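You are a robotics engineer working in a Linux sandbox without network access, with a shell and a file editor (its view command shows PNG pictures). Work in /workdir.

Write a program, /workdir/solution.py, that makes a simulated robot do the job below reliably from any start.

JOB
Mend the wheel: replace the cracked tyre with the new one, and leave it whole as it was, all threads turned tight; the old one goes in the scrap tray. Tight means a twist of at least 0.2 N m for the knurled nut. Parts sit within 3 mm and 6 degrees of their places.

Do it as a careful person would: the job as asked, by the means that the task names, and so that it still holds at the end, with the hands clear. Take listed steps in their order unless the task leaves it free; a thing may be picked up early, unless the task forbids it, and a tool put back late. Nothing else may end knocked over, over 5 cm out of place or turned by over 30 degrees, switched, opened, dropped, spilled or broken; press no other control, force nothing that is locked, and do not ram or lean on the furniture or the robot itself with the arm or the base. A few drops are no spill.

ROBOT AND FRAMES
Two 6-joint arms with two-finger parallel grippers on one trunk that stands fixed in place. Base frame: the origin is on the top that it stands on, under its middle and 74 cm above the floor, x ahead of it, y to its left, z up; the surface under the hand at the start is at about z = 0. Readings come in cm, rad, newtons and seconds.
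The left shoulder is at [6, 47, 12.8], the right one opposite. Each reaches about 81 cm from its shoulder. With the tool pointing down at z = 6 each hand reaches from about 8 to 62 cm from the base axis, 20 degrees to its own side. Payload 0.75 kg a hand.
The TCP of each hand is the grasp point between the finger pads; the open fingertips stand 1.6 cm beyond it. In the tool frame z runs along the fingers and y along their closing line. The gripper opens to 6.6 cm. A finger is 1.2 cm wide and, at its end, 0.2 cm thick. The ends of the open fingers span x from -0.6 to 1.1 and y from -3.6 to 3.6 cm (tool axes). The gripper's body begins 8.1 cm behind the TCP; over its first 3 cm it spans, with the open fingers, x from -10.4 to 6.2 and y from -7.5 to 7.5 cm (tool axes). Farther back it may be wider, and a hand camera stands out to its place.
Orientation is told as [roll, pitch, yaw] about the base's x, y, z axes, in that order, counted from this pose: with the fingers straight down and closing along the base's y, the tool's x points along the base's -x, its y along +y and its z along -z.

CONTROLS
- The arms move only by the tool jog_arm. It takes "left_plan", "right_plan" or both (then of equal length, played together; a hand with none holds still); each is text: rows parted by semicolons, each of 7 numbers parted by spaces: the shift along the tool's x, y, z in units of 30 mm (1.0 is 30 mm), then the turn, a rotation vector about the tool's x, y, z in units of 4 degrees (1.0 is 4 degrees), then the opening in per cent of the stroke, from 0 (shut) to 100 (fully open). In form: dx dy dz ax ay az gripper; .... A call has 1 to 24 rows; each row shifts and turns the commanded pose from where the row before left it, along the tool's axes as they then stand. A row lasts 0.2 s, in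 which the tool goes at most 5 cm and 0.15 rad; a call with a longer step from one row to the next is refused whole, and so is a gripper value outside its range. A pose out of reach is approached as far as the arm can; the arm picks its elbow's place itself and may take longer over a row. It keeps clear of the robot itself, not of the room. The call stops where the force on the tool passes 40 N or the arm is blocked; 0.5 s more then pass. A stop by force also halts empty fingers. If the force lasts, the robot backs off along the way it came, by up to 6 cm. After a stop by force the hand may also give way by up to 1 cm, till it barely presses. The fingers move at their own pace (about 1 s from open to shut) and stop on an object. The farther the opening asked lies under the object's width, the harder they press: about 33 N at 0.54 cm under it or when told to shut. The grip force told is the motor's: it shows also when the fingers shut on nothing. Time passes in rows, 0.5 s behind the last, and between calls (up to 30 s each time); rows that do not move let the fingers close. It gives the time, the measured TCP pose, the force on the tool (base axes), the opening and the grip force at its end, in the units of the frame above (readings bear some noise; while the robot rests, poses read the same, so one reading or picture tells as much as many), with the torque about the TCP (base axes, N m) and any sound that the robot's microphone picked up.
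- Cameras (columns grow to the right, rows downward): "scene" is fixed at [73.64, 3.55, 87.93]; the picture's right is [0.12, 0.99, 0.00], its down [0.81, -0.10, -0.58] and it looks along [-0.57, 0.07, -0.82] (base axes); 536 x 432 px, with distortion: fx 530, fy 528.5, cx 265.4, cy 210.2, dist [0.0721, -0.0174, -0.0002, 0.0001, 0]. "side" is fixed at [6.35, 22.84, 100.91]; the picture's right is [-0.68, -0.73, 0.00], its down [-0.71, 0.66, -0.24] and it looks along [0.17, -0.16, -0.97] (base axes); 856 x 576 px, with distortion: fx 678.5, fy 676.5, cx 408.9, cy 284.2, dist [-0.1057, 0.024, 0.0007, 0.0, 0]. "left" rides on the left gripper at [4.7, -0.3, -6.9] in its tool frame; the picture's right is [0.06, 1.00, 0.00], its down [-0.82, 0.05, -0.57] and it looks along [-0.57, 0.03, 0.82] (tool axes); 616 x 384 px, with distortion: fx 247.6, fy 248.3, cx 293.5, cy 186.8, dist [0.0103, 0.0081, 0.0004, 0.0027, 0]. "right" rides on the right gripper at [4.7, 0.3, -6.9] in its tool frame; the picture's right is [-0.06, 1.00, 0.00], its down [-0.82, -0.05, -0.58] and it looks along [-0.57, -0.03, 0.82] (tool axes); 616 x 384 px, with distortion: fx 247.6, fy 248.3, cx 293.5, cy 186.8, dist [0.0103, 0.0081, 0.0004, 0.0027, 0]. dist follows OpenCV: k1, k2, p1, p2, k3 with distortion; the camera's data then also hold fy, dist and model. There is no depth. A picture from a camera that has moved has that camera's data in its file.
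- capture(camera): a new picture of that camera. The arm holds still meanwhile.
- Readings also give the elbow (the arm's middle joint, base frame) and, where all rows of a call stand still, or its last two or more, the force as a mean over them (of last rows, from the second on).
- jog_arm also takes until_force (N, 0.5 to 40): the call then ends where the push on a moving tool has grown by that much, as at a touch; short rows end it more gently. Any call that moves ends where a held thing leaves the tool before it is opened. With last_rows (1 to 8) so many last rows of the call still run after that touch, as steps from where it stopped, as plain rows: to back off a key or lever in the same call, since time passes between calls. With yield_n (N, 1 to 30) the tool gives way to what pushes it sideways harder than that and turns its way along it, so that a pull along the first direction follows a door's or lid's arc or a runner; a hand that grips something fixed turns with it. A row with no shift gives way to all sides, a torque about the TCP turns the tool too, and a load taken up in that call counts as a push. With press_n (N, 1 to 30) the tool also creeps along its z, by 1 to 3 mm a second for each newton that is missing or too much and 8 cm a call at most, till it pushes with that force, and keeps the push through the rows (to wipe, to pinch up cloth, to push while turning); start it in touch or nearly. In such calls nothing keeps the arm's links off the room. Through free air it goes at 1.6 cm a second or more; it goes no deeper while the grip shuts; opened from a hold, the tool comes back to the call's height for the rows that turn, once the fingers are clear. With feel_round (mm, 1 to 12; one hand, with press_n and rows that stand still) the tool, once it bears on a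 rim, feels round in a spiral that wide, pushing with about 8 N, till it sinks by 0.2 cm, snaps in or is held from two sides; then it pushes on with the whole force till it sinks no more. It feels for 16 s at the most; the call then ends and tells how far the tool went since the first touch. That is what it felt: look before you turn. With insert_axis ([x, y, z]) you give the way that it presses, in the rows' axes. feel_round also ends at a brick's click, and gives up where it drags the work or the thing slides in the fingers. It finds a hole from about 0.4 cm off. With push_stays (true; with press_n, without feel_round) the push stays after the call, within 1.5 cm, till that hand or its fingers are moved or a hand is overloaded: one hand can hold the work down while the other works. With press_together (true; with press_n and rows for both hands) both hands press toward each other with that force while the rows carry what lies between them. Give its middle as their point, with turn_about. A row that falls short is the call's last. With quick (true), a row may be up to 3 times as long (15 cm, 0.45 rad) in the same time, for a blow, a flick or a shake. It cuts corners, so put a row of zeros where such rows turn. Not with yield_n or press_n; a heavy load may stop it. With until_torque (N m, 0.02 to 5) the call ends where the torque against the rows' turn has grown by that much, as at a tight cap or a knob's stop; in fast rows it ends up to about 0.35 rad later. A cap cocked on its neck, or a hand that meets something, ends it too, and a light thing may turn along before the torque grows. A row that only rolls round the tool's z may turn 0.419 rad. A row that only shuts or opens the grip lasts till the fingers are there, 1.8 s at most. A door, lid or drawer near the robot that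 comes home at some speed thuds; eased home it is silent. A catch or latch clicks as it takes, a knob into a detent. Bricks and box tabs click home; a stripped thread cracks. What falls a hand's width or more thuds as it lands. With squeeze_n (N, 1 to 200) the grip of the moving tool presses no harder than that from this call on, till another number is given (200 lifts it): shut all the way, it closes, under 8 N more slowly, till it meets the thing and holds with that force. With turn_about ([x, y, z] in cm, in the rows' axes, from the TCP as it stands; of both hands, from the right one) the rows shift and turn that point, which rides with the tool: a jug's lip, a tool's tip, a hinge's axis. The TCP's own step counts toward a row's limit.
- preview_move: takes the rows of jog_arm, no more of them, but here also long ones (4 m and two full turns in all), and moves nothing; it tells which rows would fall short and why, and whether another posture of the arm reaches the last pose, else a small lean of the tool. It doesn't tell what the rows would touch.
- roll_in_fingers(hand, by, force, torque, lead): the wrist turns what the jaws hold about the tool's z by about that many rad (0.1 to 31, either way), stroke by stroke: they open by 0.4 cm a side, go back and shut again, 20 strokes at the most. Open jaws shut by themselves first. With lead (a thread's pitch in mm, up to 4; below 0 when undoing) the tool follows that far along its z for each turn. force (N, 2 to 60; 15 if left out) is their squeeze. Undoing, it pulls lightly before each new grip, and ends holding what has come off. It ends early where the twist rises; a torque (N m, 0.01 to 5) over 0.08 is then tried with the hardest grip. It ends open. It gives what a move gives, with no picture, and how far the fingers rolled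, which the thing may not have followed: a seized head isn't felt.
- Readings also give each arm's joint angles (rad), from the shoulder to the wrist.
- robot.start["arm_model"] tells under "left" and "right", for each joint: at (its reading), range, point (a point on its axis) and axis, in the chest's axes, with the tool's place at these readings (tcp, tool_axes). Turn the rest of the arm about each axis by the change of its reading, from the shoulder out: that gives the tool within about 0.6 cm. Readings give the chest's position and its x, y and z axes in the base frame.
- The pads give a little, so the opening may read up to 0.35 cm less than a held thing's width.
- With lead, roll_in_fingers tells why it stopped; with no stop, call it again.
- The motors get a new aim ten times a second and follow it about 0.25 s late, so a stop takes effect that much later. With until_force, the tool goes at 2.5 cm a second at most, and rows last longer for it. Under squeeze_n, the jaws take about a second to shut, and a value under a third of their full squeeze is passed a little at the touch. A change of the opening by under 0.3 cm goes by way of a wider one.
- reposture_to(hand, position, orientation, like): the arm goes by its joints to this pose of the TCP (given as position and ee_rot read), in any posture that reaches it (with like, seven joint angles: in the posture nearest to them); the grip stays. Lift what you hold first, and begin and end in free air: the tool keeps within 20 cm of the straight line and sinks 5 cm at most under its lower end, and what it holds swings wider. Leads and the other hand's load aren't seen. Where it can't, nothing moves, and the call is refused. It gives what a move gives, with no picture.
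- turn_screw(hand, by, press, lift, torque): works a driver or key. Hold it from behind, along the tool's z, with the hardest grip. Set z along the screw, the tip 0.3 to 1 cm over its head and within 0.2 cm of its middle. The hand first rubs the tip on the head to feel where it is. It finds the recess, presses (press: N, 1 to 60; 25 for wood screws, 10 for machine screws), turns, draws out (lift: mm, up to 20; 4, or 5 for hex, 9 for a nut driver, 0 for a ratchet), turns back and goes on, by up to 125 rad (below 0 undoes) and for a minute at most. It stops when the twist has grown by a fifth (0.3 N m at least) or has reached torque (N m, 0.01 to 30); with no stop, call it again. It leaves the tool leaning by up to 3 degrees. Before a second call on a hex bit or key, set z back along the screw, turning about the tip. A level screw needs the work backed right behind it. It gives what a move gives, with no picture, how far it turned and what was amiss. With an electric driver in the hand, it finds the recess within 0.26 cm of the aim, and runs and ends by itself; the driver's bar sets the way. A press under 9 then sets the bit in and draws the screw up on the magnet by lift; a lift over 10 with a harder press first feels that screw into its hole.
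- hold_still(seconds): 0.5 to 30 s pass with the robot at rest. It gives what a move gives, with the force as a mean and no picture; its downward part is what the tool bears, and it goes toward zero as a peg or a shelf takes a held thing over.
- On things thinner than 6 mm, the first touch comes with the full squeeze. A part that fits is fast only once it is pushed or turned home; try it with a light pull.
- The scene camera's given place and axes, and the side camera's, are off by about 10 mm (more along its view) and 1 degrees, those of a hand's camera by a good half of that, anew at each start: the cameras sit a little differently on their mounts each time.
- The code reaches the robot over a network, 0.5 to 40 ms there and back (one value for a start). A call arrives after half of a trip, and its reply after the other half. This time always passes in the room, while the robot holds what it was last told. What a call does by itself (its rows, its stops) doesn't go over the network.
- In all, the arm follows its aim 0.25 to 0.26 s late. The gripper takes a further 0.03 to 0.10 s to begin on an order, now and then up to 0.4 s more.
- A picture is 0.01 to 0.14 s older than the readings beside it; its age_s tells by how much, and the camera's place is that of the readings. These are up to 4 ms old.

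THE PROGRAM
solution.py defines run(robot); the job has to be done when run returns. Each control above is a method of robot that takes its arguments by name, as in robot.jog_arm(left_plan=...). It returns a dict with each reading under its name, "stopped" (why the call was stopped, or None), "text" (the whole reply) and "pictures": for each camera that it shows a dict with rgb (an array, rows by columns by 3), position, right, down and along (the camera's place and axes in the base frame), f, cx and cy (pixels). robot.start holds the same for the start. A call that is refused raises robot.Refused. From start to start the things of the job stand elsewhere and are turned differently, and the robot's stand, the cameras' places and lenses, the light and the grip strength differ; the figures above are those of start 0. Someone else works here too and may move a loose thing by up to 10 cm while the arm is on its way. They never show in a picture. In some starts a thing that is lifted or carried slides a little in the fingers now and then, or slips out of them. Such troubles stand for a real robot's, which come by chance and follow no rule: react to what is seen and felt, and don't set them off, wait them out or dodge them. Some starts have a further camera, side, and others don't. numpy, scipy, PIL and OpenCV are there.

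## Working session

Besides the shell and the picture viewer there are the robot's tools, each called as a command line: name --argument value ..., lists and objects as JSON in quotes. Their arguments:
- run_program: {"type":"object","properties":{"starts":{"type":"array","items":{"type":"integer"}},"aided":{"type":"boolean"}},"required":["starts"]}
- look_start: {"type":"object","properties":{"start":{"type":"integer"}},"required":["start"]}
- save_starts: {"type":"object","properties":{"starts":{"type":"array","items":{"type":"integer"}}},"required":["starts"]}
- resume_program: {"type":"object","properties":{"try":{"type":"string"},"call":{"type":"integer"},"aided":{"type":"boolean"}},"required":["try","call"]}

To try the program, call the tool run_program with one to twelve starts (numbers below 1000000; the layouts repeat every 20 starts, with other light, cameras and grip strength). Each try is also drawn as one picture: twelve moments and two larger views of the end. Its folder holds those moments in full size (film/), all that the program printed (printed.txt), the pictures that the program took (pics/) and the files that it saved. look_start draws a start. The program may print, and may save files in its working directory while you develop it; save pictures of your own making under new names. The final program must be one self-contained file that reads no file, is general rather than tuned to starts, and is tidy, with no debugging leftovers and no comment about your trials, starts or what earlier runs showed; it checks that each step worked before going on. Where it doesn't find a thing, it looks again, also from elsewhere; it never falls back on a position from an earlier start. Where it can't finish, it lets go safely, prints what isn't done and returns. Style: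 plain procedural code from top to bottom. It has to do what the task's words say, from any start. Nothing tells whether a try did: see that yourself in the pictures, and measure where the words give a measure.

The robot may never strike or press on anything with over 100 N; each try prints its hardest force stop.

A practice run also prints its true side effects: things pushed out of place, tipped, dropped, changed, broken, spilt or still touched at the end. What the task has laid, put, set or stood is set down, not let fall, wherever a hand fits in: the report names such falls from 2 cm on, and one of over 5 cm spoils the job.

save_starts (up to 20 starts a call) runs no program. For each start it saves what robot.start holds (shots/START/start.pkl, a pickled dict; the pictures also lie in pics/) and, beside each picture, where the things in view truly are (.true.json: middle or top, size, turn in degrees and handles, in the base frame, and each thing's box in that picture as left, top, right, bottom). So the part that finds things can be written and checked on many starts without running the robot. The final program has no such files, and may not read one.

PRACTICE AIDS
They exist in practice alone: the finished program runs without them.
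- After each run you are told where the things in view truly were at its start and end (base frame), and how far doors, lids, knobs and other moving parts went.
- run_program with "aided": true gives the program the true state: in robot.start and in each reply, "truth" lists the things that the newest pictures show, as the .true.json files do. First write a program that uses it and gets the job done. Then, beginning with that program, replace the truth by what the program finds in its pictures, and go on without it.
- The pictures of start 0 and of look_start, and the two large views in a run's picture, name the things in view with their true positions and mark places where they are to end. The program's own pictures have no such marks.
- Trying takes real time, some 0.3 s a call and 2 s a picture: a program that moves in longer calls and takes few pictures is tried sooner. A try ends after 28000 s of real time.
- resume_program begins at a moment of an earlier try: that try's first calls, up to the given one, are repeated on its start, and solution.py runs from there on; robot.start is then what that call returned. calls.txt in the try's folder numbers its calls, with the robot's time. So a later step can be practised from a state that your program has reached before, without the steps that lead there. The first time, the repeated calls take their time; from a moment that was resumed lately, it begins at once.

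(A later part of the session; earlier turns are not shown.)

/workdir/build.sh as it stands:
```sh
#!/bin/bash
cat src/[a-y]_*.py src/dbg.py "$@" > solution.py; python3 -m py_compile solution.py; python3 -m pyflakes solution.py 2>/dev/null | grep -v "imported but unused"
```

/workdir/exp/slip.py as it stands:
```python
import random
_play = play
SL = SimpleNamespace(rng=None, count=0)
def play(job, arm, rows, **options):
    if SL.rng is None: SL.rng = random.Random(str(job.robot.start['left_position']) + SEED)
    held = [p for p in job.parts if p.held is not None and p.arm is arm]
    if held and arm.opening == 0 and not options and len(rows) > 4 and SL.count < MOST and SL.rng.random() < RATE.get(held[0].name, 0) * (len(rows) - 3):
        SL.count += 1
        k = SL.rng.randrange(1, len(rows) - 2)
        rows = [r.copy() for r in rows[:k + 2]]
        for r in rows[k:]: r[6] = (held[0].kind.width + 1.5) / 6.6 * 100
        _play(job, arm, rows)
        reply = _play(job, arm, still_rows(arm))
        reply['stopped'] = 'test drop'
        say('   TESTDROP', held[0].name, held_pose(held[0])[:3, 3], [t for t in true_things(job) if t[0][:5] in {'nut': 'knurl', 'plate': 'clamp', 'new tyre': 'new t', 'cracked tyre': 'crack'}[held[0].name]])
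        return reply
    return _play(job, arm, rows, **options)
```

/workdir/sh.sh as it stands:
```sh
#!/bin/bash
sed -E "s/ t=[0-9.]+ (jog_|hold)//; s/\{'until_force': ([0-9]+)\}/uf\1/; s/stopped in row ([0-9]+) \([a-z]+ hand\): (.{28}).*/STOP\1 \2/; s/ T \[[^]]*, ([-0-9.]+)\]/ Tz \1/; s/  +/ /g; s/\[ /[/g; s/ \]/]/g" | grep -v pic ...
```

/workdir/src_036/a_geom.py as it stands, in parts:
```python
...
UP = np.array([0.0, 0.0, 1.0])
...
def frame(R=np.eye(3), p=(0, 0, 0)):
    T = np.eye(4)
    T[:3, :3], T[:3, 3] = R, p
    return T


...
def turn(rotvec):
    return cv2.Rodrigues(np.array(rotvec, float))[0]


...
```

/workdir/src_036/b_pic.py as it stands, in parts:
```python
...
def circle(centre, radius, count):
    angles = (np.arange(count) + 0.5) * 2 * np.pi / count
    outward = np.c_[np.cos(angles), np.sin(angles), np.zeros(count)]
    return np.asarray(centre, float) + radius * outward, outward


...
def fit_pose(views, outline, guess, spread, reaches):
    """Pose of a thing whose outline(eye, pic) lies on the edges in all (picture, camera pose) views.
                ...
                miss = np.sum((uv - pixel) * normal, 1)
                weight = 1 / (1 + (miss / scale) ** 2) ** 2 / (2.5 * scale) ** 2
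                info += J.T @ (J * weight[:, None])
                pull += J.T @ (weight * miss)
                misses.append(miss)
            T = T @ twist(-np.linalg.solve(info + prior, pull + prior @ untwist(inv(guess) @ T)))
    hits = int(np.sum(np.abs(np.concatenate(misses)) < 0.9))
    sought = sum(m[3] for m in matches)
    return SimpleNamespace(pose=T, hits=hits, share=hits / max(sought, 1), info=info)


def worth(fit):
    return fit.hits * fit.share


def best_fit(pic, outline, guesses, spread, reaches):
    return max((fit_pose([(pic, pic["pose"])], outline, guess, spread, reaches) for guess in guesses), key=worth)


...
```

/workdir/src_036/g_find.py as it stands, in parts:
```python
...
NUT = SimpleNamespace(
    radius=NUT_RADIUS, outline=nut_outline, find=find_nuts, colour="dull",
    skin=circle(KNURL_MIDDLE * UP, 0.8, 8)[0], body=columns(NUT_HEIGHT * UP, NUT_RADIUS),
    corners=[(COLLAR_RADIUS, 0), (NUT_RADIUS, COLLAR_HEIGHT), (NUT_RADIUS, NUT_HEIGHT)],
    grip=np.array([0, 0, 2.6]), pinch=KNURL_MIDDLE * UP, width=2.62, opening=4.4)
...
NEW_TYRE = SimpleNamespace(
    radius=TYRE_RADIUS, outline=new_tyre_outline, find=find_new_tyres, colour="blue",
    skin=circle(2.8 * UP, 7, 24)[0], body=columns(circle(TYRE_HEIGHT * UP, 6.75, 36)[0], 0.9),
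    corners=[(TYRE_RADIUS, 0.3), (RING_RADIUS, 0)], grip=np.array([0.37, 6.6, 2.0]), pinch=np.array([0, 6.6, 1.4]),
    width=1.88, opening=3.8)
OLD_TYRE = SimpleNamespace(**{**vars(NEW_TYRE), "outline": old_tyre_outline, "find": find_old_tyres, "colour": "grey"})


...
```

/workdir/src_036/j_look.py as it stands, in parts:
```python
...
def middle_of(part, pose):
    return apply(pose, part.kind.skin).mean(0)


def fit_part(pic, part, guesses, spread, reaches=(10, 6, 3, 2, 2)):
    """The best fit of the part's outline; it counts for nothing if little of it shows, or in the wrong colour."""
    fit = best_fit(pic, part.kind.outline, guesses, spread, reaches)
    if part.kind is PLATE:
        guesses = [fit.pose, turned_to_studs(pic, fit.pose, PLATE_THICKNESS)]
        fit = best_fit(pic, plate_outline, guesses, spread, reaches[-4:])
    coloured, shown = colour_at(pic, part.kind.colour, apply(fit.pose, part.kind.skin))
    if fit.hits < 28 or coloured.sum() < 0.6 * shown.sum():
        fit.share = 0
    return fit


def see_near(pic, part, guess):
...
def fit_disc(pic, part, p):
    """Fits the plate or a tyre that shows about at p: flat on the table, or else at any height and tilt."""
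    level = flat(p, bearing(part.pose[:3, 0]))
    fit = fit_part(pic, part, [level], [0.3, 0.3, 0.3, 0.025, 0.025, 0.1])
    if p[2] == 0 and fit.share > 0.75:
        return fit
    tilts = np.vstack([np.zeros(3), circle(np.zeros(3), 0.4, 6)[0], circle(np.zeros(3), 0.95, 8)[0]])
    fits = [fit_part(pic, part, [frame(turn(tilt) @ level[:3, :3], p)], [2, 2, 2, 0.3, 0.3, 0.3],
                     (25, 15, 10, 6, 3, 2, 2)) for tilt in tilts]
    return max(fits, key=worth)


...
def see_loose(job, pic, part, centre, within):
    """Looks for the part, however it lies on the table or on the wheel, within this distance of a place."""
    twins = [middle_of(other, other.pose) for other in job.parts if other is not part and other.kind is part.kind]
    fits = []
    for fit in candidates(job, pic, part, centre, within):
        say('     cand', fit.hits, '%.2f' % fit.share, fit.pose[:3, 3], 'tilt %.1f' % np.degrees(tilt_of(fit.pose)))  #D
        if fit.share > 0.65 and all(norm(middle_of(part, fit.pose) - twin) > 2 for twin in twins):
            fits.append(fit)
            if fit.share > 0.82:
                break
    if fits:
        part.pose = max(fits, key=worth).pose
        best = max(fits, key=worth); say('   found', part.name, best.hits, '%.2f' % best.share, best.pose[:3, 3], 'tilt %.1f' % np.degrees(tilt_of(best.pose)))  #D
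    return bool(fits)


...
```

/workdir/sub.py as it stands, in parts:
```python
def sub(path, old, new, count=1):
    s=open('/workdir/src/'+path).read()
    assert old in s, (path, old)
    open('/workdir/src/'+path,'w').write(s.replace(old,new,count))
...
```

```bash
cd /workdir && python3 - <<'EOF'
from sub import *
sub('g_find.py', '''OLD_TYRE = SimpleNamespace(**{**vars(NEW_TYRE), "outline": old_tyre_outline, "find": find_old_tyres, "colour": "grey"})
''', '''OLD_TYRE = SimpleNamespace(**{**vars(NEW_TYRE), "outline": old_tyre_outline, "find": find_old_tyres, "colour": "grey",
                              "skin": np.vstack([circle(z * UP, 7, 24)[0] for z in (0.4, 2.8)])})
''')
sub('j_look.py', '''    if fit.hits < 28 or coloured.sum() < 0.6 * shown.sum():
        fit.share = 0
    return fit
''', '''    if fit.hits < 28 or coloured.sum() < 0.6 * shown.sum():
        fit.share = 0
    fit.worth *= coloured.sum() / (shown.sum() + 1) * (fit.share > 0)
    return fit
''')
sub('b_pic.py', '''    return SimpleNamespace(pose=T, hits=hits, share=hits / max(sought, 1), info=info)


def worth(fit):
    return fit.hits * fit.share
''', '''    share = hits / max(sought, 1)
    return SimpleNamespace(pose=T, hits=hits, share=share, worth=hits * share, info=info)


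def best_of(fits):
    return max(fits, key=lambda fit: fit.worth)
''')
sub('b_pic.py', '''    return max((fit_pose([(pic, pic["pose"])], outline, guess, spread, reaches) for guess in guesses), key=worth)''',
 '''    return best_of(fit_pose([(pic, pic["pose"])], outline, guess, spread, reaches) for guess in guesses)''')
sub('j_look.py', '''    fits = [fit_part(pic, part, [frame(turn(tilt) @ level[:3, :3], p)], [2, 2, 2, 0.3, 0.3, 0.3],
                     (25, 15, 10, 6, 3, 2, 2)) for tilt in tilts]
    return max(fits, key=worth)
''', '''    return best_of(fit_part(pic, part, [frame(turn(tilt) @ level[:3, :3], p)], [2, 2, 2, 0.3, 0.3, 0.3],
                            (25, 15, 10, 6, 3, 2, 2)) for tilt in tilts)
''')
sub('j_look.py', "        part.pose = max(fits, key=worth).pose\n        best = max(fits, key=worth);", "        part.pose = best_of(fits).pose\n        best = best_of(fits);")
sub('j_look.py', '''        if fit.share > 0.65 and all(norm(middle_of(part, fit.pose) - twin) > 2 for twin in twins):
''', '''        plain = fit.share > 0.65 and fit.hits > (50 if part.kind is NUT else 80)
        if plain and all(norm(middle_of(part, fit.pose) - twin) > 2 for twin in twins):
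''')
EOF
grep -n worth src/*.py | grep -v "fit.worth"; python3 t15.py
```

```text
src/b_pic.py:160:    return SimpleNamespace(pose=T, hits=hits, share=share, worth=hits * share, info=info)
035_start4 197 plate 53 True [ 29.389 -12.844   5.2  ] 53.2 5.1s
035_start4 199 plate 53 True [ 29.398 -12.891   5.155] 53.3 0.9s
035_start6 279 plate 18 True [ 15.431 -26.226   2.002] 18.6 0.8s
035_start7 471 plate 50 False [23.645  5.677 14.223] 0.7 3.7s
035_start7 473 plate 50 False [23.645  5.677 14.223] 0.7 5.2s
035_start7 476 plate 50 False [23.645  5.677 14.223] 0.7 0.2s
035_start7 478 plate 50 True [13.634 10.292  4.874] 49.7 0.8s
035_start12 186 plate 64 True [ 26.393 -13.565   5.892] 64.2 1.7s
035_start12 188 plate 64 True [ 26.46  -13.549   5.885] 64.5 2.3s
035_start12 190 plate 64 True [ 26.463 -13.518   5.882] 64.1 1.6s
035_start12 193 plate 64 True [ 26.432 -13.529   5.858] 64.0 2.2s
035_start14 382 new tyre 49 True [32.636 -9.142  6.488] 48.5 1.4s
035_start14 384 new tyre 49 True [32.717 -9.067  6.654] 48.8 1.1s
035_start14 387 new tyre 49 True [32.65  -9.176  6.508] 48.2 0.9s
035_start14 389 new tyre 49 True [32.741 -9.097  6.627] 48.7 1.1s
035_start14 342 new tyre 47 True [ 31.287 -13.924   5.424] 47.0 1.1s
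035_start14 344 new tyre 47 True [ 31.284 -13.878   5.527] 47.2 0.6s
035_start14 347 new tyre 47 False [31.886 -8.477 14.44 ] 0.6 0.9s
035_start14 349 new tyre 47 True [ 31.213 -13.976   5.534] 47.0 0.8s
035_start7 235 cracked tyre 27 True [26.346 15.573  3.481] 27.4 0.6s
035_start7 238 cracked tyre 27 True [26.338 15.608  3.447] 27.6 0.8s
035_start11 236 cracked tyre 21 True [16.826 12.993  2.606] 20.9 0.5s
035_start11 238 cracked tyre 21 True [16.748 12.996  2.621] 20.9 0.8s
```

```bash
cd /workdir && cat > exp/cfg.py <<'EOF'
SEED, MOST = 'b', 6
RATE = {'nut': 0.015, 'plate': 0.035, 'new tyre': 0.05, 'cracked tyre': 0.05}
EOF
./build.sh exp/cfg.py exp/slip.py
```

```text
(no output)
```

run_program --starts '[20,21,22,23,25,26,27,29,30,31,36,38]' --aided true

```text
start 20: the program ran to its end; ended at 939 s after 608 calls; force stops 0; side effects: none; picture: runs/044_start20/film.png
truly, at the start (base frame, cm): new tyre middle [27.8, -15.2, 1.5], turned -81.0 degrees; clamp plate middle [31.5, 5.5, 9.9], turned -90.0 degrees; knurled nut middle [35.5, 5.5, 10.7], turned -90.0 degrees; knurled nut middle [29.5, 9.0, 10.7], turned -90.0 degrees; knurled nut middle [29.5, 2.0, 10.7], turned -90.0 degrees; cracked tyre middle [31.5, 5.5, 7.3], turned -90.0 degrees; scrap top [34.0, 33.5, 0.4], turned -90.0 degrees; scrap tray middle [34.0, 33.5, 1.5], turned -90.0 degrees; leaflet middle [56.7, 11.2, 13.3], turned -90.0 degrees
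truly, at the end (base frame, cm): new tyre middle [31.5, 5.6, 7.3], turned -93.0 degrees; clamp plate middle [31.5, 5.4, 9.9], turned -90.0 degrees; knurled nut middle [35.5, 5.5, 10.7], turned 103.0 degrees; knurled nut middle [29.5, 9.0, 10.7], turned 61.0 degrees; knurled nut middle [29.5, 2.0, 10.7], turned 62.0 degrees; cracked tyre middle [34.6, 33.5, 1.9], turned -112.0 degrees; scrap top [34.1, 33.8, 0.4], turned -90.0 degrees; scrap tray middle [34.1, 33.8, 1.5], turned -90.0 degrees; leaflet middle [56.7, 11.2, 13.3], turned -90.0 degrees; induction plate middle [26.5, -80.0, 14.3], turned -90.0 degrees
The wheel is mended.

start 21: the program ran to its end; ended at 978 s after 658 calls; force stops 0; side effects: none; picture: runs/044_start21/film.png
truly, at the start (base frame, cm): new tyre middle [20.4, -26.5, 1.5], turned 7.0 degrees; clamp plate middle [31.5, -4.5, 9.9], turned -90.0 degrees; knurled nut middle [35.5, -4.5, 10.7], turned -90.0 degrees; knurled nut middle [29.5, -1.0, 10.7], turned -90.0 degrees; knurled nut middle [29.5, -8.0, 10.7], turned -90.0 degrees; cracked tyre middle [31.5, -4.5, 7.3], turned -90.0 degrees; scrap top [34.0, 23.5, 0.4], turned -90.0 degrees; scrap tray middle [34.0, 23.5, 1.5], turned -90.0 degrees; leaflet middle [57.3, -2.2, 13.3], turned -83.0 degrees
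truly, at the end (base frame, cm): new tyre middle [31.4, -4.4, 7.3], turned -23.0 degrees; clamp plate middle [31.5, -4.4, 9.9], turned -90.0 degrees; knurled nut middle [35.5, -4.5, 10.7], turned 46.0 degrees; knurled nut middle [29.5, -1.0, 10.7], turned 38.0 degrees; knurled nut middle [29.5, -8.0, 10.7], turned 54.0 degrees; cracked tyre middle [34.2, 23.5, 1.9], turned -107.0 degrees; scrap top [34.1, 23.4, 0.4], turned -90.0 degrees; scrap tray middle [34.1, 23.4, 1.5], turned -90.0 degrees
The wheel is mended.

start 22: the program ran to its end; ended at 1100 s after 743 calls; force stops 0; side effects: none; picture: runs/044_start22/film.png
truly, at the start (base frame, cm): new tyre middle [13.5, -21.6, 1.5], turned -149.0 degrees; clamp plate middle [21.5, 0.5, 9.9], turned -90.0 degrees; knurled nut middle [25.5, 0.5, 10.7], turned -90.0 degrees; knurled nut middle [19.5, 4.0, 10.7], turned -90.0 degrees; knurled nut middle [19.5, -3.0, 10.7], turned -90.0 degrees; cracked tyre middle [21.5, 0.5, 7.3], turned -90.0 degrees; scrap top [24.0, 28.5, 0.4], turned -90.0 degrees; leaflet middle [51.9, -5.9, 13.3], turned -74.0 degrees; scrap tray middle [24.0, 28.5, 1.5], turned -90.0 degrees
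truly, at the end (base frame, cm): new tyre middle [21.4, 0.4, 7.3], turned -179.0 degrees; clamp plate middle [21.4, 0.5, 9.9], turned -91.0 degrees; knurled nut middle [25.5, 0.5, 10.7], turned 26.0 degrees; knurled nut middle [19.5, 4.0, 10.7], turned 155.0 degrees; knurled nut middle [19.5, -3.0, 10.7], turned -116.0 degrees; cracked tyre middle [24.4, 28.5, 1.9], turned -106.0 degrees; scrap top [24.2, 28.4, 0.4], turned -90.0 degrees; scrap tray middle [24.2, 28.4, 1.5], turned -90.0 degrees; leaflet middle [51.9, -5.9, 13.3], turned -74.0 degrees
The wheel is mended.

start 23: the program ran to its end; ended at 631 s after 383 calls; force stops 0; side effects: none; picture: runs/044_start23/film.png
truly, at the start (base frame, cm): new tyre middle [11.9, -26.0, 1.5], turned -158.0 degrees; clamp plate middle [26.5, 5.5, 9.9], turned -90.0 degrees; knurled nut middle [30.5, 5.5, 10.7], turned -90.0 degrees; knurled nut middle [24.5, 9.0, 10.7], turned -90.0 degrees; knurled nut middle [24.5, 2.0, 10.7], turned -90.0 degrees; cracked tyre middle [26.5, 5.5, 7.3], turned -90.0 degrees; scrap top [29.0, 33.5, 0.4], turned -90.0 degrees; leaflet middle [53.0, -4.0, 13.3], turned -89.0 degrees; scrap tray middle [29.0, 33.5, 1.5], turned -90.0 degrees
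truly, at the end (base frame, cm): new tyre middle [11.9, -26.0, 1.5], turned -158.0 degrees; clamp plate middle [36.8, 17.2, 1.1], turned 23.0 degrees; knurled nut middle [47.8, 35.4, 1.4], turned 144.0 degrees; knurled nut middle [12.1, 18.2, 1.4], turned 49.0 degrees; knurled nut middle [25.6, -16.1, 1.4], turned 89.0 degrees; cracked tyre middle [26.5, 5.5, 7.3], turned -90.0 degrees; scrap top [29.0, 33.5, 0.4], turned -90.0 degrees; scrap tray middle [29.0, 33.5, 1.5], turned -90.0 degrees; leaflet middle [53.2, -4.1, 13.3], turned -89.0 degrees
Stopped: the plate could not be picked up. Not done: take the plate off, scrap the cracked tyre, fit the new tyre, fit the plate, fit and tighten the nuts.

start 25: the program ran to its end; ended at 136 s after 72 calls; force stops 0; side effects: none; picture: runs/044_start25/film.png
truly, at the start (base frame, cm): new tyre middle [14.5, -28.4, 1.5], turned 23.0 degrees; clamp plate middle [16.5, -4.5, 9.9], turned -90.0 degrees; knurled nut middle [20.5, -4.5, 10.7], turned -90.0 degrees; knurled nut middle [14.5, -1.0, 10.7], turned -90.0 degrees; knurled nut middle [14.5, -8.0, 10.7], turned -90.0 degrees; cracked tyre middle [16.5, -4.5, 7.3], turned -90.0 degrees; scrap top [19.0, 23.5, 0.4], turned -90.0 degrees; leaflet middle [44.1, 0.0, 13.3], turned -83.0 degrees; scrap tray middle [19.0, 23.5, 1.5], turned -90.0 degrees
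truly, at the end (base frame, cm): new tyre middle [14.5, -28.4, 1.5], turned 23.0 degrees; clamp plate middle [16.5, -4.5, 9.9], turned -90.0 degrees; knurled nut middle [20.5, -4.5, 10.7], turned -90.0 degrees; knurled nut middle [31.0, -4.6, 1.4], turned 29.0 degrees; knurled nut middle [14.5, -8.0, 10.7], turned -90.0 degrees; cracked tyre middle [16.5, -4.5, 7.3], turned -90.0 degrees; scrap top [19.0, 23.7, 0.4], turned -90.0 degrees; scrap tray middle [19.0, 23.7, 1.5], turned -90.0 degrees; leaflet middle [44.1, 0.0, 13.3], turned -83.0 degrees
Stopped: the nut lies where no hand can take it. Not done: take the nuts off, take the plate off, scrap the cracked tyre, fit the new tyre, fit the plate, fit and tighten the nuts.

start 26: the program ran to its end; ended at 235 s after 122 calls; force stops 0; side effects: none; picture: runs/044_start26/film.png
truly, at the start (base frame, cm): new tyre middle [25.6, -27.2, 1.5], turned -141.0 degrees; clamp plate middle [26.5, -4.5, 9.9], turned -90.0 degrees; knurled nut middle [30.5, -4.5, 10.7], turned -90.0 degrees; knurled nut middle [24.5, -1.0, 10.7], turned -90.0 degrees; knurled nut middle [24.5, -8.0, 10.7], turned -90.0 degrees; cracked tyre middle [26.5, -4.5, 7.3], turned -90.0 degrees; scrap top [29.0, 23.5, 0.4], turned -90.0 degrees; scrap tray middle [29.0, 23.5, 1.5], turned -90.0 degrees; leaflet middle [56.0, -10.0, 13.3], turned -87.0 degrees
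truly, at the end (base frame, cm): new tyre middle [25.6, -27.2, 1.5], turned -141.0 degrees; clamp plate middle [26.5, -4.5, 9.9], turned -90.0 degrees; knurled nut middle [17.2, -4.3, 1.2], turned -170.0 degrees; knurled nut middle [47.1, 29.4, 1.4], turned 132.0 degrees; knurled nut middle [24.5, -8.0, 10.7], turned -90.0 degrees; cracked tyre middle [26.5, -4.5, 7.3], turned -90.0 degrees; scrap top [29.0, 23.5, 0.4], turned -90.0 degrees; scrap tray middle [29.0, 23.5, 1.5], turned -90.0 degrees; leaflet middle [56.0, -10.0, 13.3], turned -87.0 degrees
Stopped: the nut lies where no hand can take it. Not done: take the nuts off, take the plate off, scrap the cracked tyre, fit the new tyre, fit the plate, fit and tighten the nuts.

start 27: the program ran to its end; ended at 1168 s after 709 calls; force stops 0; side effects: none; picture: runs/044_start27/film.png
truly, at the start (base frame, cm): new tyre middle [23.5, -26.5, 1.5], turned 144.0 degrees; clamp plate middle [26.5, 5.5, 9.9], turned -90.0 degrees; knurled nut middle [30.5, 5.5, 10.7], turned -90.0 degrees; knurled nut middle [24.5, 9.0, 10.7], turned -90.0 degrees; knurled nut middle [24.5, 2.0, 10.7], turned -90.0 degrees; cracked tyre middle [26.5, 5.5, 7.3], turned -90.0 degrees; scrap top [29.0, 33.5, 0.4], turned -90.0 degrees; scrap tray middle [29.0, 33.5, 1.5], turned -90.0 degrees; leaflet middle [53.3, 6.0, 13.3], turned -86.0 degrees
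truly, at the end (base frame, cm): new tyre middle [26.6, 5.5, 7.3], turned 110.0 degrees; clamp plate middle [26.6, 5.4, 9.9], turned -90.0 degrees; knurled nut middle [30.5, 5.5, 10.7], turned -157.0 degrees; knurled nut middle [24.5, 9.0, 10.7], turned 32.0 degrees; knurled nut middle [-1.3, -6.5, 1.2], turned 91.0 degrees; cracked tyre middle [29.1, 33.6, 1.9], turned -73.0 degrees; scrap top [28.9, 33.7, 0.4], turned -90.0 degrees; scrap tray middle [28.9, 33.7, 1.5], turned -90.0 degrees; leaflet middle [53.3, 6.0, 13.3], turned -86.0 degrees; induction plate middle [21.5, -80.0, 14.3], turned -90.0 degrees
Stopped: the nut is nowhere to be seen. Not done: fit and tighten the nuts.

start 29: the program ran to its end; ended at 1269 s after 857 calls; force stops 0; side effects: wh scrap was pushed out of place; picture: runs/044_start29/film.png
truly, at the start (base frame, cm): new tyre middle [28.9, -23.2, 1.5], turned 142.0 degrees; clamp plate middle [26.5, 0.5, 9.9], turned -90.0 degrees; knurled nut middle [30.5, 0.5, 10.7], turned -90.0 degrees; knurled nut middle [24.5, 4.0, 10.7], turned -90.0 degrees; knurled nut middle [24.5, -3.0, 10.7], turned -90.0 degrees; cracked tyre middle [26.5, 0.5, 7.3], turned -90.0 degrees; scrap top [29.0, 28.5, 0.4], turned -90.0 degrees; scrap tray middle [29.0, 28.5, 1.5], turned -90.0 degrees; leaflet middle [55.6, 3.1, 13.3], turned -100.0 degrees
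truly, at the end (base frame, cm): new tyre middle [26.4, 0.4, 7.3], turned 171.0 degrees; clamp plate middle [26.5, 0.5, 9.9], turned -90.0 degrees; knurled nut middle [30.5, 0.5, 10.7], turned 20.0 degrees; knurled nut middle [24.5, 4.0, 10.7], turned -179.0 degrees; knurled nut middle [24.5, -3.0, 10.7], turned 74.0 degrees; cracked tyre middle [29.4, 33.8, 1.9], turned 125.0 degrees; scrap top [29.5, 33.9, 0.4], turned -94.0 degrees; scrap tray middle [29.5, 33.9, 1.5], turned -94.0 degrees; leaflet middle [55.6, 3.1, 13.3], turned -100.0 degrees
The wheel is mended.

start 30: the program ran to its end; ended at 1112 s after 731 calls; force stops 0; side effects: none; picture: runs/044_start30/film.png
truly, at the start (base frame, cm): new tyre middle [18.0, -26.2, 1.5], turned -57.0 degrees; clamp plate middle [21.5, -4.5, 9.9], turned -90.0 degrees; knurled nut middle [25.5, -4.5, 10.7], turned -90.0 degrees; knurled nut middle [19.5, -1.0, 10.7], turned -90.0 degrees; knurled nut middle [19.5, -8.0, 10.7], turned -90.0 degrees; cracked tyre middle [21.5, -4.5, 7.3], turned -90.0 degrees; scrap top [24.0, 23.5, 0.4], turned -90.0 degrees; leaflet middle [49.3, -9.3, 13.3], turned -89.0 degrees; scrap tray middle [24.0, 23.5, 1.5], turned -90.0 degrees
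truly, at the end (base frame, cm): new tyre middle [21.5, -4.5, 7.3], turned -133.0 degrees; clamp plate middle [21.5, -4.4, 9.9], turned -91.0 degrees; knurled nut middle [25.5, -4.5, 10.7], turned -20.0 degrees; knurled nut middle [19.5, -1.0, 10.7], turned -158.0 degrees; knurled nut middle [19.5, -8.0, 10.7], turned -5.0 degrees; cracked tyre middle [23.9, 23.2, 1.9], turned -106.0 degrees; scrap top [24.0, 23.5, 0.4], turned -90.0 degrees; scrap tray middle [24.0, 23.5, 1.5], turned -90.0 degrees; leaflet middle [49.6, -9.2, 13.3], turned -88.0 degrees
The wheel is mended.

start 31: the program ran to its end; ended at 146 s after 80 calls; force stops 0; side effects: none; picture: runs/044_start31/film.png
truly, at the start (base frame, cm): new tyre middle [14.1, -28.4, 1.5], turned -77.0 degrees; clamp plate middle [16.5, -4.5, 9.9], turned -90.0 degrees; knurled nut middle [20.5, -4.5, 10.7], turned -90.0 degrees; knurled nut middle [14.5, -1.0, 10.7], turned -90.0 degrees; knurled nut middle [14.5, -8.0, 10.7], turned -90.0 degrees; cracked tyre middle [16.5, -4.5, 7.3], turned -90.0 degrees; scrap top [19.0, 23.5, 0.4], turned -90.0 degrees; leaflet middle [42.3, 0.5, 13.3], turned -95.0 degrees; scrap tray middle [19.0, 23.5, 1.5], turned -90.0 degrees
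truly, at the end (base frame, cm): new tyre middle [14.1, -28.4, 1.5], turned -77.0 degrees; clamp plate middle [16.5, -4.5, 9.9], turned -90.0 degrees; knurled nut middle [20.5, -4.5, 10.7], turned -90.0 degrees; knurled nut middle [23.3, 16.4, 1.7], turned -129.0 degrees; knurled nut middle [14.5, -8.0, 10.7], turned -90.0 degrees; cracked tyre middle [16.5, -4.5, 7.3], turned -90.0 degrees; scrap top [19.0, 23.5, 0.4], turned -90.0 degrees; scrap tray middle [19.0, 23.5, 1.5], turned -90.0 degrees; leaflet middle [42.3, 0.5, 13.3], turned -95.0 degrees
Stopped: the nut lies where no hand can take it. Not done: take the nuts off, take the plate off, scrap the cracked tyre, fit the new tyre, fit the plate, fit and tighten the nuts.

start 36: the program ran to its end; ended at 1005 s after 743 calls; force stops 0; side effects: none; picture: runs/044_start36/film.png
truly, at the start (base frame, cm): new tyre middle [10.8, -16.6, 1.5], turned 90.0 degrees; clamp plate middle [21.5, 0.5, 9.9], turned -90.0 degrees; knurled nut middle [25.5, 0.5, 10.7], turned -90.0 degrees; knurled nut middle [19.5, 4.0, 10.7], turned -90.0 degrees; knurled nut middle [19.5, -3.0, 10.7], turned -90.0 degrees; cracked tyre middle [21.5, 0.5, 7.3], turned -90.0 degrees; scrap top [24.0, 28.5, 0.4], turned -90.0 degrees; leaflet middle [48.8, -8.5, 13.3], turned -102.0 degrees; scrap tray middle [24.0, 28.5, 1.5], turned -90.0 degrees
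truly, at the end (base frame, cm): new tyre middle [21.4, 0.6, 7.3], turned 59.0 degrees; clamp plate middle [21.4, 0.6, 9.9], turned -90.0 degrees; knurled nut middle [39.0, 30.8, 1.2], turned -86.0 degrees; knurled nut middle [-3.5, 20.5, 1.4], turned 59.0 degrees; knurled nut middle [24.9, -15.1, 1.4], turned 89.0 degrees; cracked tyre middle [23.5, 28.4, 1.9], turned -106.0 degrees; scrap top [23.8, 28.5, 0.4], turned -89.0 degrees; scrap tray middle [23.8, 28.5, 1.5], turned -89.0 degrees; leaflet middle [48.8, -8.5, 13.3], turned -102.0 degrees
Stopped: the nut keeps going astray. Not done: fit and tighten the nuts.

start 38: the program ran to its end; ended at 946 s after 419 calls; force stops 0; side effects: none; picture: runs/044_start38/film.png
truly, at the start (base frame, cm): new tyre middle [23.1, -27.5, 1.5], turned -74.0 degrees; clamp plate middle [31.5, 0.5, 9.9], turned -90.0 degrees; knurled nut middle [35.5, 0.5, 10.7], turned -90.0 degrees; knurled nut middle [29.5, 4.0, 10.7], turned -90.0 degrees; knurled nut middle [29.5, -3.0, 10.7], turned -90.0 degrees; cracked tyre middle [31.5, 0.5, 7.3], turned -90.0 degrees; scrap top [34.0, 28.5, 0.4], turned -90.0 degrees; scrap tray middle [34.0, 28.5, 1.5], turned -90.0 degrees; leaflet middle [60.7, -7.6, 13.3], turned -99.0 degrees
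truly, at the end (base frame, cm): new tyre middle [23.1, -27.5, 1.5], turned -74.0 degrees; clamp plate middle [31.5, 0.5, 9.9], turned -90.0 degrees; knurled nut middle [50.9, 38.6, 1.4], turned -153.0 degrees; knurled nut middle [48.9, 31.7, 1.4], turned 147.0 degrees; knurled nut middle [18.0, -13.5, 1.2], turned 43.0 degrees; cracked tyre middle [31.5, 0.5, 7.3], turned -90.0 degrees; scrap top [34.0, 28.5, 0.4], turned -90.0 degrees; scrap tray middle [34.0, 28.5, 1.5], turned -90.0 degrees; leaflet middle [60.7, -7.6, 13.3], turned -99.0 degrees
Stopped: the nut is nowhere to be seen. Not done: take the nuts off, take the plate off, scrap the cracked tyre, fit the new tyre, fit the plate, fit and tighten the nuts.
```

```bash
cd /workdir; for d in runs/044_*; do echo "== $d"; grep -E "TESTDROP|STUCK|NOTE|Traceback" $d/dbg.txt | python3 -c "
import sys,re
for l in sys.stdin:
    l=l.strip()
    if l.startswith('TESTDROP'):
        print('  ',re.sub(r' +',' ',re.sub(r\"'knurled n', |'clamp pla', |'new tyre', |'cracked t', \",'',l))[:190])
    else: print('  ',l.split('[(')[0][:100])
"; done
```

```text
== runs/044_start20
   TESTDROP nut [27.37 15.18 13.87] [([15.3, 17.2, 1.4], 72.0, 0), ([28.5, 10.5, 10.7], 82.0, 0), ([29.5, 2.0, 10.7], -90.0, 0)]
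   NOTE binds 0.15
   NOTE binds 0.17
   TESTDROP cracked tyre [35.09 27.3 14.79] [([33.1, 23.2, 4.2], -94.0, 22)]
== runs/044_start21
   TESTDROP new tyre [ 21.84 -26.44 5.55] [([20.4, -26.5, 1.5], 7.0, 0)]
   TESTDROP nut [ 34.22 -26.05 5.25] [([33.0, -25.9, 1.4], 58.0, 0), ([17.0, 14.5, 1.4], 73.0, 0), ([52.0, -41.9, 1.4], 37.0, 0)]
== runs/044_start22
   TESTDROP nut [41.99 31.95 4.22] [([25.5, 0.5, 10.7], -90.0, 0), ([41.8, 37.5, 1.3], 151.0, 90), ([19.5, -3.0, 10.7], -90.0, 0)]
   TESTDROP nut [ 22.1 -11.48 13.94] [([30.9, -28.8, 1.4], 62.0, 0), ([41.9, 32.1, 1.4], 166.0, 0), ([33.3, -24.5, 1.4], -58.0, 180)]
   TESTDROP nut [ 30.2 -29.03 10.9 ] [([30.9, -28.9, 1.4], 62.0, 0), ([41.9, 32.1, 1.4], 166.0, 0), ([25.4, -20.0, 1.2], -118.0, 74)]
   NOTE askew nut 27.77828063179041
   TESTDROP nut [21.59 6.98 13.19] [([25.5, 0.5, 10.7], 26.0, 0), ([25.2, 11.2, 1.4], 133.0, 0), ([19.5, -3.0, 10.7], -116.0, 0)]
== runs/044_start23
   TESTDROP plate [37.8 21.85 13.86] [([31.5, 15.5, 5.8], -56.0, 52)]
   TESTDROP plate [42.19 30.12 19.2 ] [([36.9, 17.3, 1.1], 24.0, 180)]
   STUCK the plate could not be picked up 
== runs/044_start25
   TESTDROP nut [20.44 8.31 14.05] [([20.5, -4.5, 10.7], -90.0, 0), ([31.0, -4.6, 1.4], 29.0, 180), ([14.5, -8.0, 10.7], -90.0, 0)]
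   STUCK the nut lies where no hand can take it 
== runs/044_start26
   TESTDROP nut [ 15.95 -16.29 13.82] [([17.2, -4.3, 1.2], -170.0, 74), ([47.1, 29.4, 1.4], 132.0, 0), ([24.5, -8.0, 10.7], -90.0, 0)]
   STUCK the nut lies where no hand can take it 
== runs/044_start27
   TESTDROP nut [45.4 41.68 13.35] [([42.6, 31.2, 1.4], 168.0, 180), ([24.5, 9.0, 10.7], -90.0, 0), ([16.5, -13.1, 1.4], 86.0, 0)]
   TESTDROP cracked tyre [31.73 32.29 14.07] [([28.7, 29.7, 3.4], -51.0, 12)]
   TESTDROP new tyre [27.8 -8.1 14.46] [([20.5, -11.7, 1.5], 140.0, 0)]
   NOTE askew nut 53.03409454652267
   STUCK the nut is nowhere to be seen 
== runs/044_start29
   TESTDROP plate [29.63 -9.06 13.92] [([27.1, -1.5, 11.7], -94.0, 0)]
   TESTDROP cracked tyre [27.74 20.96 14.63] [([28.6, 10.2, 5.8], -57.0, 38)]
   TESTDROP cracked tyre [28.12 16.14 19.54] [([20.9, 16.7, 1.9], -57.0, 177)]
   TESTDROP cracked tyre [20.54 19.99 14.55] [([21.8, 16.9, 1.9], -56.0, 177)]
   TESTDROP cracked tyre [21.02 17.45 11.38] [([21.5, 16.9, 1.9], -55.0, 177)]
   TESTDROP cracked tyre [20.88 17.53 14.52] [([21.5, 17.1, 1.9], -55.0, 177)]
   NOTE tray missed
   NOTE askew nut 131.45780674695075
   NOTE askew nut 51.663044969785176
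== runs/044_start30
   TESTDROP nut [27.96 11.19 13.67] [([25.5, -4.5, 10.7], -90.0, 0), ([35.4, -0.5, 1.4], 122.0, 180), ([19.5, -8.0, 10.7], -90.0, 0)]
   TESTDROP cracked tyre [22.37 -4.11 15. ] [([21.6, -4.5, 7.3], -90.0, 0)]
   TESTDROP new tyre [22.35 -4.2 14.75] [([38.6, -40.9, 1.8], 63.0, 3)]
   NOTE askew nut 37.74979279082558
== runs/044_start31
   TESTDROP nut [25.96 28.9 13.47] [([20.5, -4.5, 10.7], -90.0, 0), ([23.3, 16.4, 1.7], -129.0, 90), ([14.5, -8.0, 10.7], -90.0, 0)]
   STUCK the nut lies where no hand can take it 
== runs/044_start36
   TESTDROP plate [31.27 12.69 13.58] [([27.8, 9.0, 6.0], -67.0, 57)]
   TESTDROP plate [26.94 6.54 14.46] [([27.3, 9.1, 6.2], -63.0, 58)]
   TESTDROP plate [46.38 33.21 19.37] [([40.7, 26.8, 2.8], 14.0, 16)]
   TESTDROP plate [22.46 1.12 13.23] [([28.8, 10.3, 5.5], -63.0, 46)]
   TESTDROP plate [27.88 7.77 13.57] [([28.5, 10.8, 5.4], -64.0, 45)]
   TESTDROP nut [37.31 28.62 7.97] [([37.0, 32.1, 1.2], -151.0, 74), ([-3.5, 20.5, 1.4], 59.0, 0), ([24.9, -15.1, 1.4], 89.0, 0)]
   NOTE askew nut 74.31271867726043
   NOTE askew nut 61.341610704457864
   NOTE askew nut 62.15143147726769
   NOTE askew nut 70.61340907733286
   NOTE askew nut 60.686550561845095
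   NOTE askew nut 63.73284927395865
   NOTE askew nut 62.12372278399262
   STUCK the nut keeps going astray 
== runs/044_start38
   TESTDROP nut [ 17.08 -12.08 14.13] [([35.5, 0.5, 10.7], -90.0, 0), ([29.5, 4.0, 10.7], -90.0, 0), ([5.4, -7.2, 1.4], 19.0, 180)]
   TESTDROP nut [37.23 8.47 12.91] [([35.5, 0.5, 11.4], 89.0, 0), ([29.5, 4.0, 10.7], -90.0, 0), ([18.0, -13.5, 1.2], 43.0, 74)]
   STUCK the nut is nowhere to be seen 
```

```bash
cd /workdir && awk '/TESTDROP/{c++} c>=2' runs/044_start38/dbg.txt | cut -c1-140 | grep -v "cand [0-9]* 0.00" | sed -E 's/ F \[.*//' | head -60; grep spot runs/044_start38/dbg.txt
```

```text
   TESTDROP nut [37.23  8.47 12.91] [('knurled n', [35.5, 0.5, 11.4], 89.0, 0), ('knurled n', [29.5, 4.0, 10.7], -90.0, 0), ('knurled n', [1
   ASTRAY nut [('new tyre', [23.1, -27.5, 1.5], -74.0, 0), ('clamp pla', [31.5, 0.5, 9.9], -90.0, 0), ('knurled n', [35.5, 0.5, 11.4], 89.0,
#135 t=249.7 jog_ l [37.24  8.46 16.06] yaw -50.6 lean [ 1. -1.]
#136 t=250.5 jog_ l [37.23  8.46 16.07] yaw -50.6 lean [ 1. -1.]
STATE drop136 after call 136
   SEARCH nut [('new tyre', [23.1, -27.5, 1.5], -74.0, 0), ('clamp pla', [31.5, 0.5, 9.9], -90.0, 0), ('knurled n', [35.5, 0.5, 11.4], 89.0,
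#138 t=252.1 jog_ l [35.26 10.75 20.34] yaw -52.0 lean [ 0.2 -0.4]
#139 picture left
     cand 46 0.38 [24.43  0.82  1.3 ] tilt 89.8
     cand 48 0.46 [37.87 -5.2   1.3 ] tilt 90.1
     cand 101 1.00 [28.56  5.47  9.29] tilt 0.9
     cand 31 0.38 [34.51  2.11 10.01] tilt 72.2
#140 t=257.1 jog_ l [34.34  7.32 20.12] yaw 22.3 lean [-0.1 -0.2]
#141 picture left
     cand 42 0.39 [35.32  9.69  0.79] tilt 72.0
     cand 28 0.23 [38.91  4.97  0.78] tilt 72.2
     cand 45 0.38 [35.64 -1.57  1.3 ] tilt 90.0
     cand 32 0.32 [35.05  1.21 11.97] tilt 179.9
#142 t=261.9 jog_ l [36.72  9.04 20.1 ] yaw -51.9 lean [ 0.2 -0.1]
#143 t=265.1 jog_ l [38.96 10.85 20.03] yaw -126.5 lean [-0.2  0.1]
#144 picture left
     cand 41 0.34 [18.02  0.11  0.84] tilt 72.1
     cand 66 0.55 [ 16.59 -10.41   1.39] tilt 89.9
     cand 37 0.30 [ 28.23 -14.78   0.76] tilt 72.1
     cand 55 0.44 [27.96 -5.9   1.32] tilt 90.0
     cand 37 0.31 [38.13 -5.52  1.3 ] tilt 90.1
     cand 52 0.47 [34.11  1.06  9.21] tilt 0.4
     cand 110 0.99 [28.57  5.37  9.25] tilt 0.6
#145 t=270.2 jog_ l [29.74 18.09 19.96] yaw -51.7 lean [ 0.2 -0.4]
#146 picture left
     cand 28 0.24 [42.36 -7.36  0.75] tilt 72.0
     cand 51 0.45 [ 41.01 -13.31   1.2 ] tilt 89.9
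#147 t=274.1 jog_ l [41.04  3.58 19.97] yaw -52.3 lean [ 5.7 -7.1]
#148 picture left
     cand 29 0.28 [36.85 -6.16 -0.01] tilt 0.1
     cand 36 0.36 [33.59 -5.29  1.33] tilt 89.8
     cand 33 0.27 [34.09 -1.17  1.35] tilt 90.0
#149 t=278.2 jog_ l [34.39  4.12 19.69] yaw -14.5 lean [-0.3  0.2]
#150 t=280.4 jog_ l [28.06  4.65 19.9 ] yaw 22.6 lean [0.6 0.2]
#151 picture left
     cand 54 0.45 [32.26  5.28  1.31] tilt 90.0
     cand 32 0.30 [34.19 11.37  0.79] tilt 71.8
     cand 90 1.00 [28.51  5.42  9.26] tilt 0.1
     cand 46 0.51 [33.85  1.94 10.63] tilt 90.1
#152 t=285.3 jog_ l [35.63 10.34 19.44] yaw -51.8 lean [-0.9  0.3]
#153 t=288.5 jog_ l [43.02 16.71 20.73] yaw -126.3 lean [ 0.5 -0.7]
#154 picture left
     cand 48 0.43 [19.21 -6.15  1.41] tilt 89.9
     cand 30 0.27 [ 16.59 -12.44   1.33] tilt 90.0
     cand 53 0.44 [ 29.23 -11.24   1.26] tilt 90.1
     cand 50 0.43 [ 24.41 -12.24   0.79] tilt 72.0
     cand 72 0.63 [33.84  0.72  9.17] tilt 0.4
     cand 112 0.96 [28.47  5.26  9.16] tilt 0.5
#155 t=293.4 jog_ l [41.14 12.95 20.44] yaw -54.4 lean [-0.2  0.1]
#156 t=296.6 jog_ l [39.27  9.1  20.29] yaw 18.8 lean [-0.1 -0.2]
#157 t=299.7 jog_ l [37.33  5.42 19.96] yaw 90.9 lean [-0.   0.4]
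#158 picture left
     cand 38 0.31 [29.79  2.65  1.32] tilt 90.2
     cand 28 0.25 [28.5  19.34  0.72] tilt 72.2
     cand 36 0.29 [43.25 37.53  1.4 ] tilt 89.8
spot plate left [array([11., 19.,  0.])]
spot nut left [array([50., 40.,  0.])]
spot nut left [array([48., 33.,  0.])]
spot nut right [array([ 17., -12.,   0.])]
```

```bash
cd /workdir && awk '/TESTDROP/{c++} c>=6' runs/044_start36/dbg.txt | grep -v "cand \|down" | ./sh.sh 135 | head -75; grep spot runs/044_start36/dbg.txt
```

```text
 TESTDROP nut [37.31 28.62 7.97] [('knurled n', [37.0, 32.1, 1.2], -151.0, 74), ('knurled n', [-3.5, 20.5, 1.4], 59.0, 0), ('knurled n'
 ASTRAY nut [('new tyre', [21.4, 0.6, 7.3], 59.0, 0), ('clamp pla', [21.4, 0.6, 9.9], -90.0, 0), ('knurled n', [37.0, 32.1, 1.2], -151.
#482 l [37.38 28.62 10.71] yaw 1.8 lean [0.4 -0.2] F [1.8 -0.5 -2.4] Tz 0.04 gap 4.44 0.1 
#483 l [37.38 28.62 10.73] yaw 1.8 lean [0.4 -0.2] F [2.1 -1.1 -2.] Tz 0.04 gap 4.44 0.1 
STATE drop483 after call 483
 SEARCH nut [('new tyre', [21.4, 0.6, 7.3], 59.0, 0), ('clamp pla', [21.4, 0.6, 9.9], -90.0, 0), ('knurled n', [37.0, 32.1, 1.2], -151.
#485 l [37.47 28.51 16.33] yaw 2.0 lean [0.6 -0.4] F [1.4 -0.9 -3.5] Tz 0.0 gap 4.44 0.0 
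#486 l [34.77 29.94 20.02] yaw -26.8 lean [0.4 -0.3] F [3.7 -2.5 0.4] Tz 0.01 gap 6.62 0.0 
 found nut 82 0.69 [37.29 29.01 0.85] tilt 72.4
 grip left [36.56 30.6 2.4] yaw -65 lean 0 -17.9
#488 l [36.48 30.76 15.96] yaw -65.4 lean [-0.2 0.2] F [1.1 0.3 1.8] Tz 0.01 gap 4.42 0.0 
 found nut 84 0.71 [37.26 29.1 1.22] tilt 72.4
 grip left [36.65 30.42 2.61] yaw -65 lean 20 -26.5
#490 l [37.24 29.16 16.01] yaw -65.2 lean [-7.9 17.7] F [-2.6 1.5 -1.4] Tz -0.03 gap 4.42 0.0 
#491 l [37.23 29.44 6.45] yaw -65.2 lean [-8.5 17.9] F [0. -0.7 2.] Tz 0.04 gap 4.42 0.0 
 see nut 48 0.49 [37.24 29.09 1.15] tilt 72.5
 grip left [36.65 30.42 2.61] yaw -65 lean 20 -26.5
#493 l [37.22 29.48 15.64] yaw -65.4 lean [-8.4 17.9] F [1.2 -1.1 -2.6] Tz -0.03 gap 4.42 0.0 
#494 l [36.52 30.21 16.27] yaw -65.1 lean [-0.2 0.1] F [5. -2.4 1.] Tz -0.02 gap 4.42 0.0 
 found nut 93 0.78 [37.21 29.08 1.35] tilt 72.5
 grip left [36.62 30.42 2.74] yaw -66 lean 20 -26.3
#496 l [37.32 29.16 16.08] yaw -66.0 lean [-7.9 17.5] F [-4.5 3.5 -1.6] Tz -0.04 gap 4.42 0.1 
#497 l [37.39 29.02 6.55] yaw -66.0 lean [-8.1 18.] F [1.9 -0.3 1.7] Tz 0.06 gap 4.42 0.0 
 see nut 52 0.54 [37.21 29.08 1.17] tilt 72.5
 grip left [36.62 30.42 2.74] yaw -66 lean 20 -26.3
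#499 l [36.93 29.19 15.61] yaw -65.8 lean [-8.2 18.4] F [0.5 0.1 -3.2] Tz -0.01 gap 4.42 0.0 
#500 l [36.63 30.25 16.25] yaw -66.2 lean [0.2 -0.3] F [4.6 -2.5 0.7] Tz -0.03 gap 4.42 0.2 
 found nut 89 0.74 [37.24 29.08 1.35] tilt 72.7
 grip left [36.63 30.41 2.74] yaw -65 lean 20 -26.3
#502 l [37.1 29.16 16.03] yaw -65.3 lean [-8. 17.6] F [-4.7 3.5 -1.8] Tz -0.02 gap 4.42 0.1 
#503 l [37.22 29.1 6.4] yaw -65.2 lean [-8.3 18.] F [1.3 -0.3 1.2] Tz 0.04 gap 4.42 0.0 
 see nut 46 0.47 [37.19 29.12 1.34] tilt 72.8
 grip left [36.63 30.41 2.74] yaw -65 lean 20 -26.3
#505 l [37.29 29.07 15.71] yaw -65.3 lean [-8.4 18.1] F [0.9 -0.6 -2.6] Tz -0.02 gap 4.42 0.0 
#506 l [36.64 30.51 16.33] yaw -65.1 lean [0.1 0.] F [4.9 -2.9 1.1] Tz 0.0 gap 4.42 0.1 
 found nut 92 0.77 [37.27 29.08 1.36] tilt 72.6
 grip left [36.66 30.41 2.74] yaw -65 lean 20 -26.2
#508 l [37.13 29.27 16.05] yaw -65.9 lean [-8. 17.7] F [-4.7 2.9 -1.2] Tz -0.03 gap 4.42 0.1 
#509 l [37.35 29.14 6.82] yaw -65.1 lean [-8.2 17.8] F [0.3 -0.7 2.3] Tz 0.0 gap 4.42 0.1 
 see nut 46 0.47 [37.2 29.11 1.28] tilt 72.6
 grip left [36.66 30.41 2.74] yaw -65 lean 20 -26.2
#511 l [37.38 29.06 15.58] yaw -64.9 lean [-8.5 18.2] F [0.7 -0.8 -2.5] Tz -0.03 gap 4.42 0.0 
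#512 l [36.49 30.5 16.06] yaw -65.2 lean [0.1 -0.4] F [4.4 -1.4 0.8] Tz -0.02 gap 4.42 0.0 
 found nut 93 0.78 [37.23 29.1 1.35] tilt 72.9
 grip left [36.63 30.44 2.73] yaw -66 lean 20 -26.4
#514 l [37.1 29.1 16.03] yaw -65.9 lean [-7.7 17.9] F [-3.2 2.5 -2.1] Tz -0.05 gap 4.42 0.2 
#515 l [37.15 29.2 6.75] yaw -65.4 lean [-8.2 17.8] F [0.7 0.1 2.3] Tz 0.03 gap 4.42 0.1 
 see nut 45 0.46 [37.18 29.13 1.38] tilt 72.7
 grip left [36.63 30.44 2.73] yaw -66 lean 20 -26.4
#517 l [37.29 29.24 15.49] yaw -65.7 lean [-8.3 18.1] F [0.2 -0.2 -1.9] Tz -0.03 gap 4.42 0.0 
#518 l [37.22 29.28 15.98] yaw -65.1 lean [-8.3 18.] F [1.5 -0.3 -4.1] Tz -0.03 gap 4.42 0.1 
#519 l [36.57 30.48 16.1] yaw -65.6 lean [0. -0.2] F [4.5 -2.6 1.3] Tz -0.01 gap 4.42 0.0 
 found nut 95 0.80 [37.25 29.1 1.37] tilt 72.7
 grip left [36.52 30.69 2.9] yaw -65 lean 0 -18.0
#521 l [36.51 30.73 16.12] yaw -65.6 lean [0.1 -0.2] F [4.6 -1.8 -0.3] Tz -0.02 gap 4.42 0.0 
#522 l [36.32 30.83 6.85] yaw -65.2 lean [0.4 -0.2] F [0.3 -0.6 1.9] Tz -0.01 gap 4.42 0.0 
 see nut 72 0.64 [37.25 29.15 1.07] tilt 73.2
#524 l [36.44 30.83 6.11] yaw -65.7 lean [-0.1 -0.] F [-1.8 0. 1.2] Tz -0.03 gap 4.42 0.1 
#525 l [36.87 30.65 2.76] yaw -65.4 lean [0.1 -0.5] F [-0.9 0.4 2.7] Tz 0.0 gap 4.42 0.0 uf10 
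 see nut 66 0.63 [37.26 29.14 0.94] tilt 74.1
#527 l [36.71 30.8 2.6] yaw -65.0 lean [1.1 -1.7] F [5.7 -2.5 -0.3] Tz 0.01 gap 4.38 0.0 
#528 l [36.69 30.81 2.61] yaw -65.4 lean [1.2 -1.3] F [1.6 -0.8 9.4] Tz 0.09 gap 4.33 0.0 
#529 l [36.55 30.85 2.3] yaw -65.6 lean [0.2 -0.9] F [-0.9 0.5 4.5] Tz -0.05 gap 4.37 0.0 
#530 l [36.42 30.83 2.22] yaw -65.5 lean [-0. -0.8] F [0.4 0.4 4.4] Tz -0.04 gap 2.52 32.9 {'squeeze_n': 200} 
 held nut 51 0.75 [-0.11 0.07 -0.04 -0.17 -1.18 -0.37] tilt 74.3
 NOTE askew nut 74.31271867726043
#532 l [36.19 30.81 17.04] yaw -65.5 lean [-0.4 -0.8] F [1. -0.8 -2.8] Tz 0.0 gap 2.52 32.8 
#533 l [38.13 29.39 17.22] yaw -15.8 lean [-2.3 0.3] F [-4.5 1.9 -2.1] Tz 0.01 gap 2.52 33.0 
#534 l [38.28 29.56 6.31] yaw -15.7 lean [-2.4 0.3] F [-2.1 1.3 0.2] Tz 0.02 gap 2.52 32.9 
 held nut 60 0.86 [0.03 0.01 -0.01 -0.09 0.47 -0.25] tilt 73.8
#536 l [38.12 29.63 3.15] yaw -16.4 lean [-1.8 0.2] F [-0.1 -0.2 1.7] Tz -0.01 gap 2.52 32.9 
#537 l [38.13 29.36 2.93] yaw -16.7 lean [-1.9 0.3] F [-3. 1.8 1.6] Tz 0.0 gap 2.52 32.7 
#538 l [38.13 29.36 2.62] yaw -16.7 lean [-1.7 0.3] F [0.8 -1.5 1.] Tz 0.01 gap 2.52 33.2 
#539 l [38.09 29.38 2.42] yaw -16.6 lean [-1.6 0.3] F [1.2 -0.3 1.9] Tz 0.02 gap 2.52 33.5 
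#540 l [38.1 29.35 2.27] yaw -16.6 lean [-1.6 0.3] F [-3.3 2.5 9.6] Tz 0.0 gap 2.52 33.5 
spot plate left [array([48., 36.,  0.])]
spot nut left [array([40., 29.,  0.])]
spot nut left [array([-4., 19.,  0.])]
spot nut right [array([ 24., -17.,   0.])]
```

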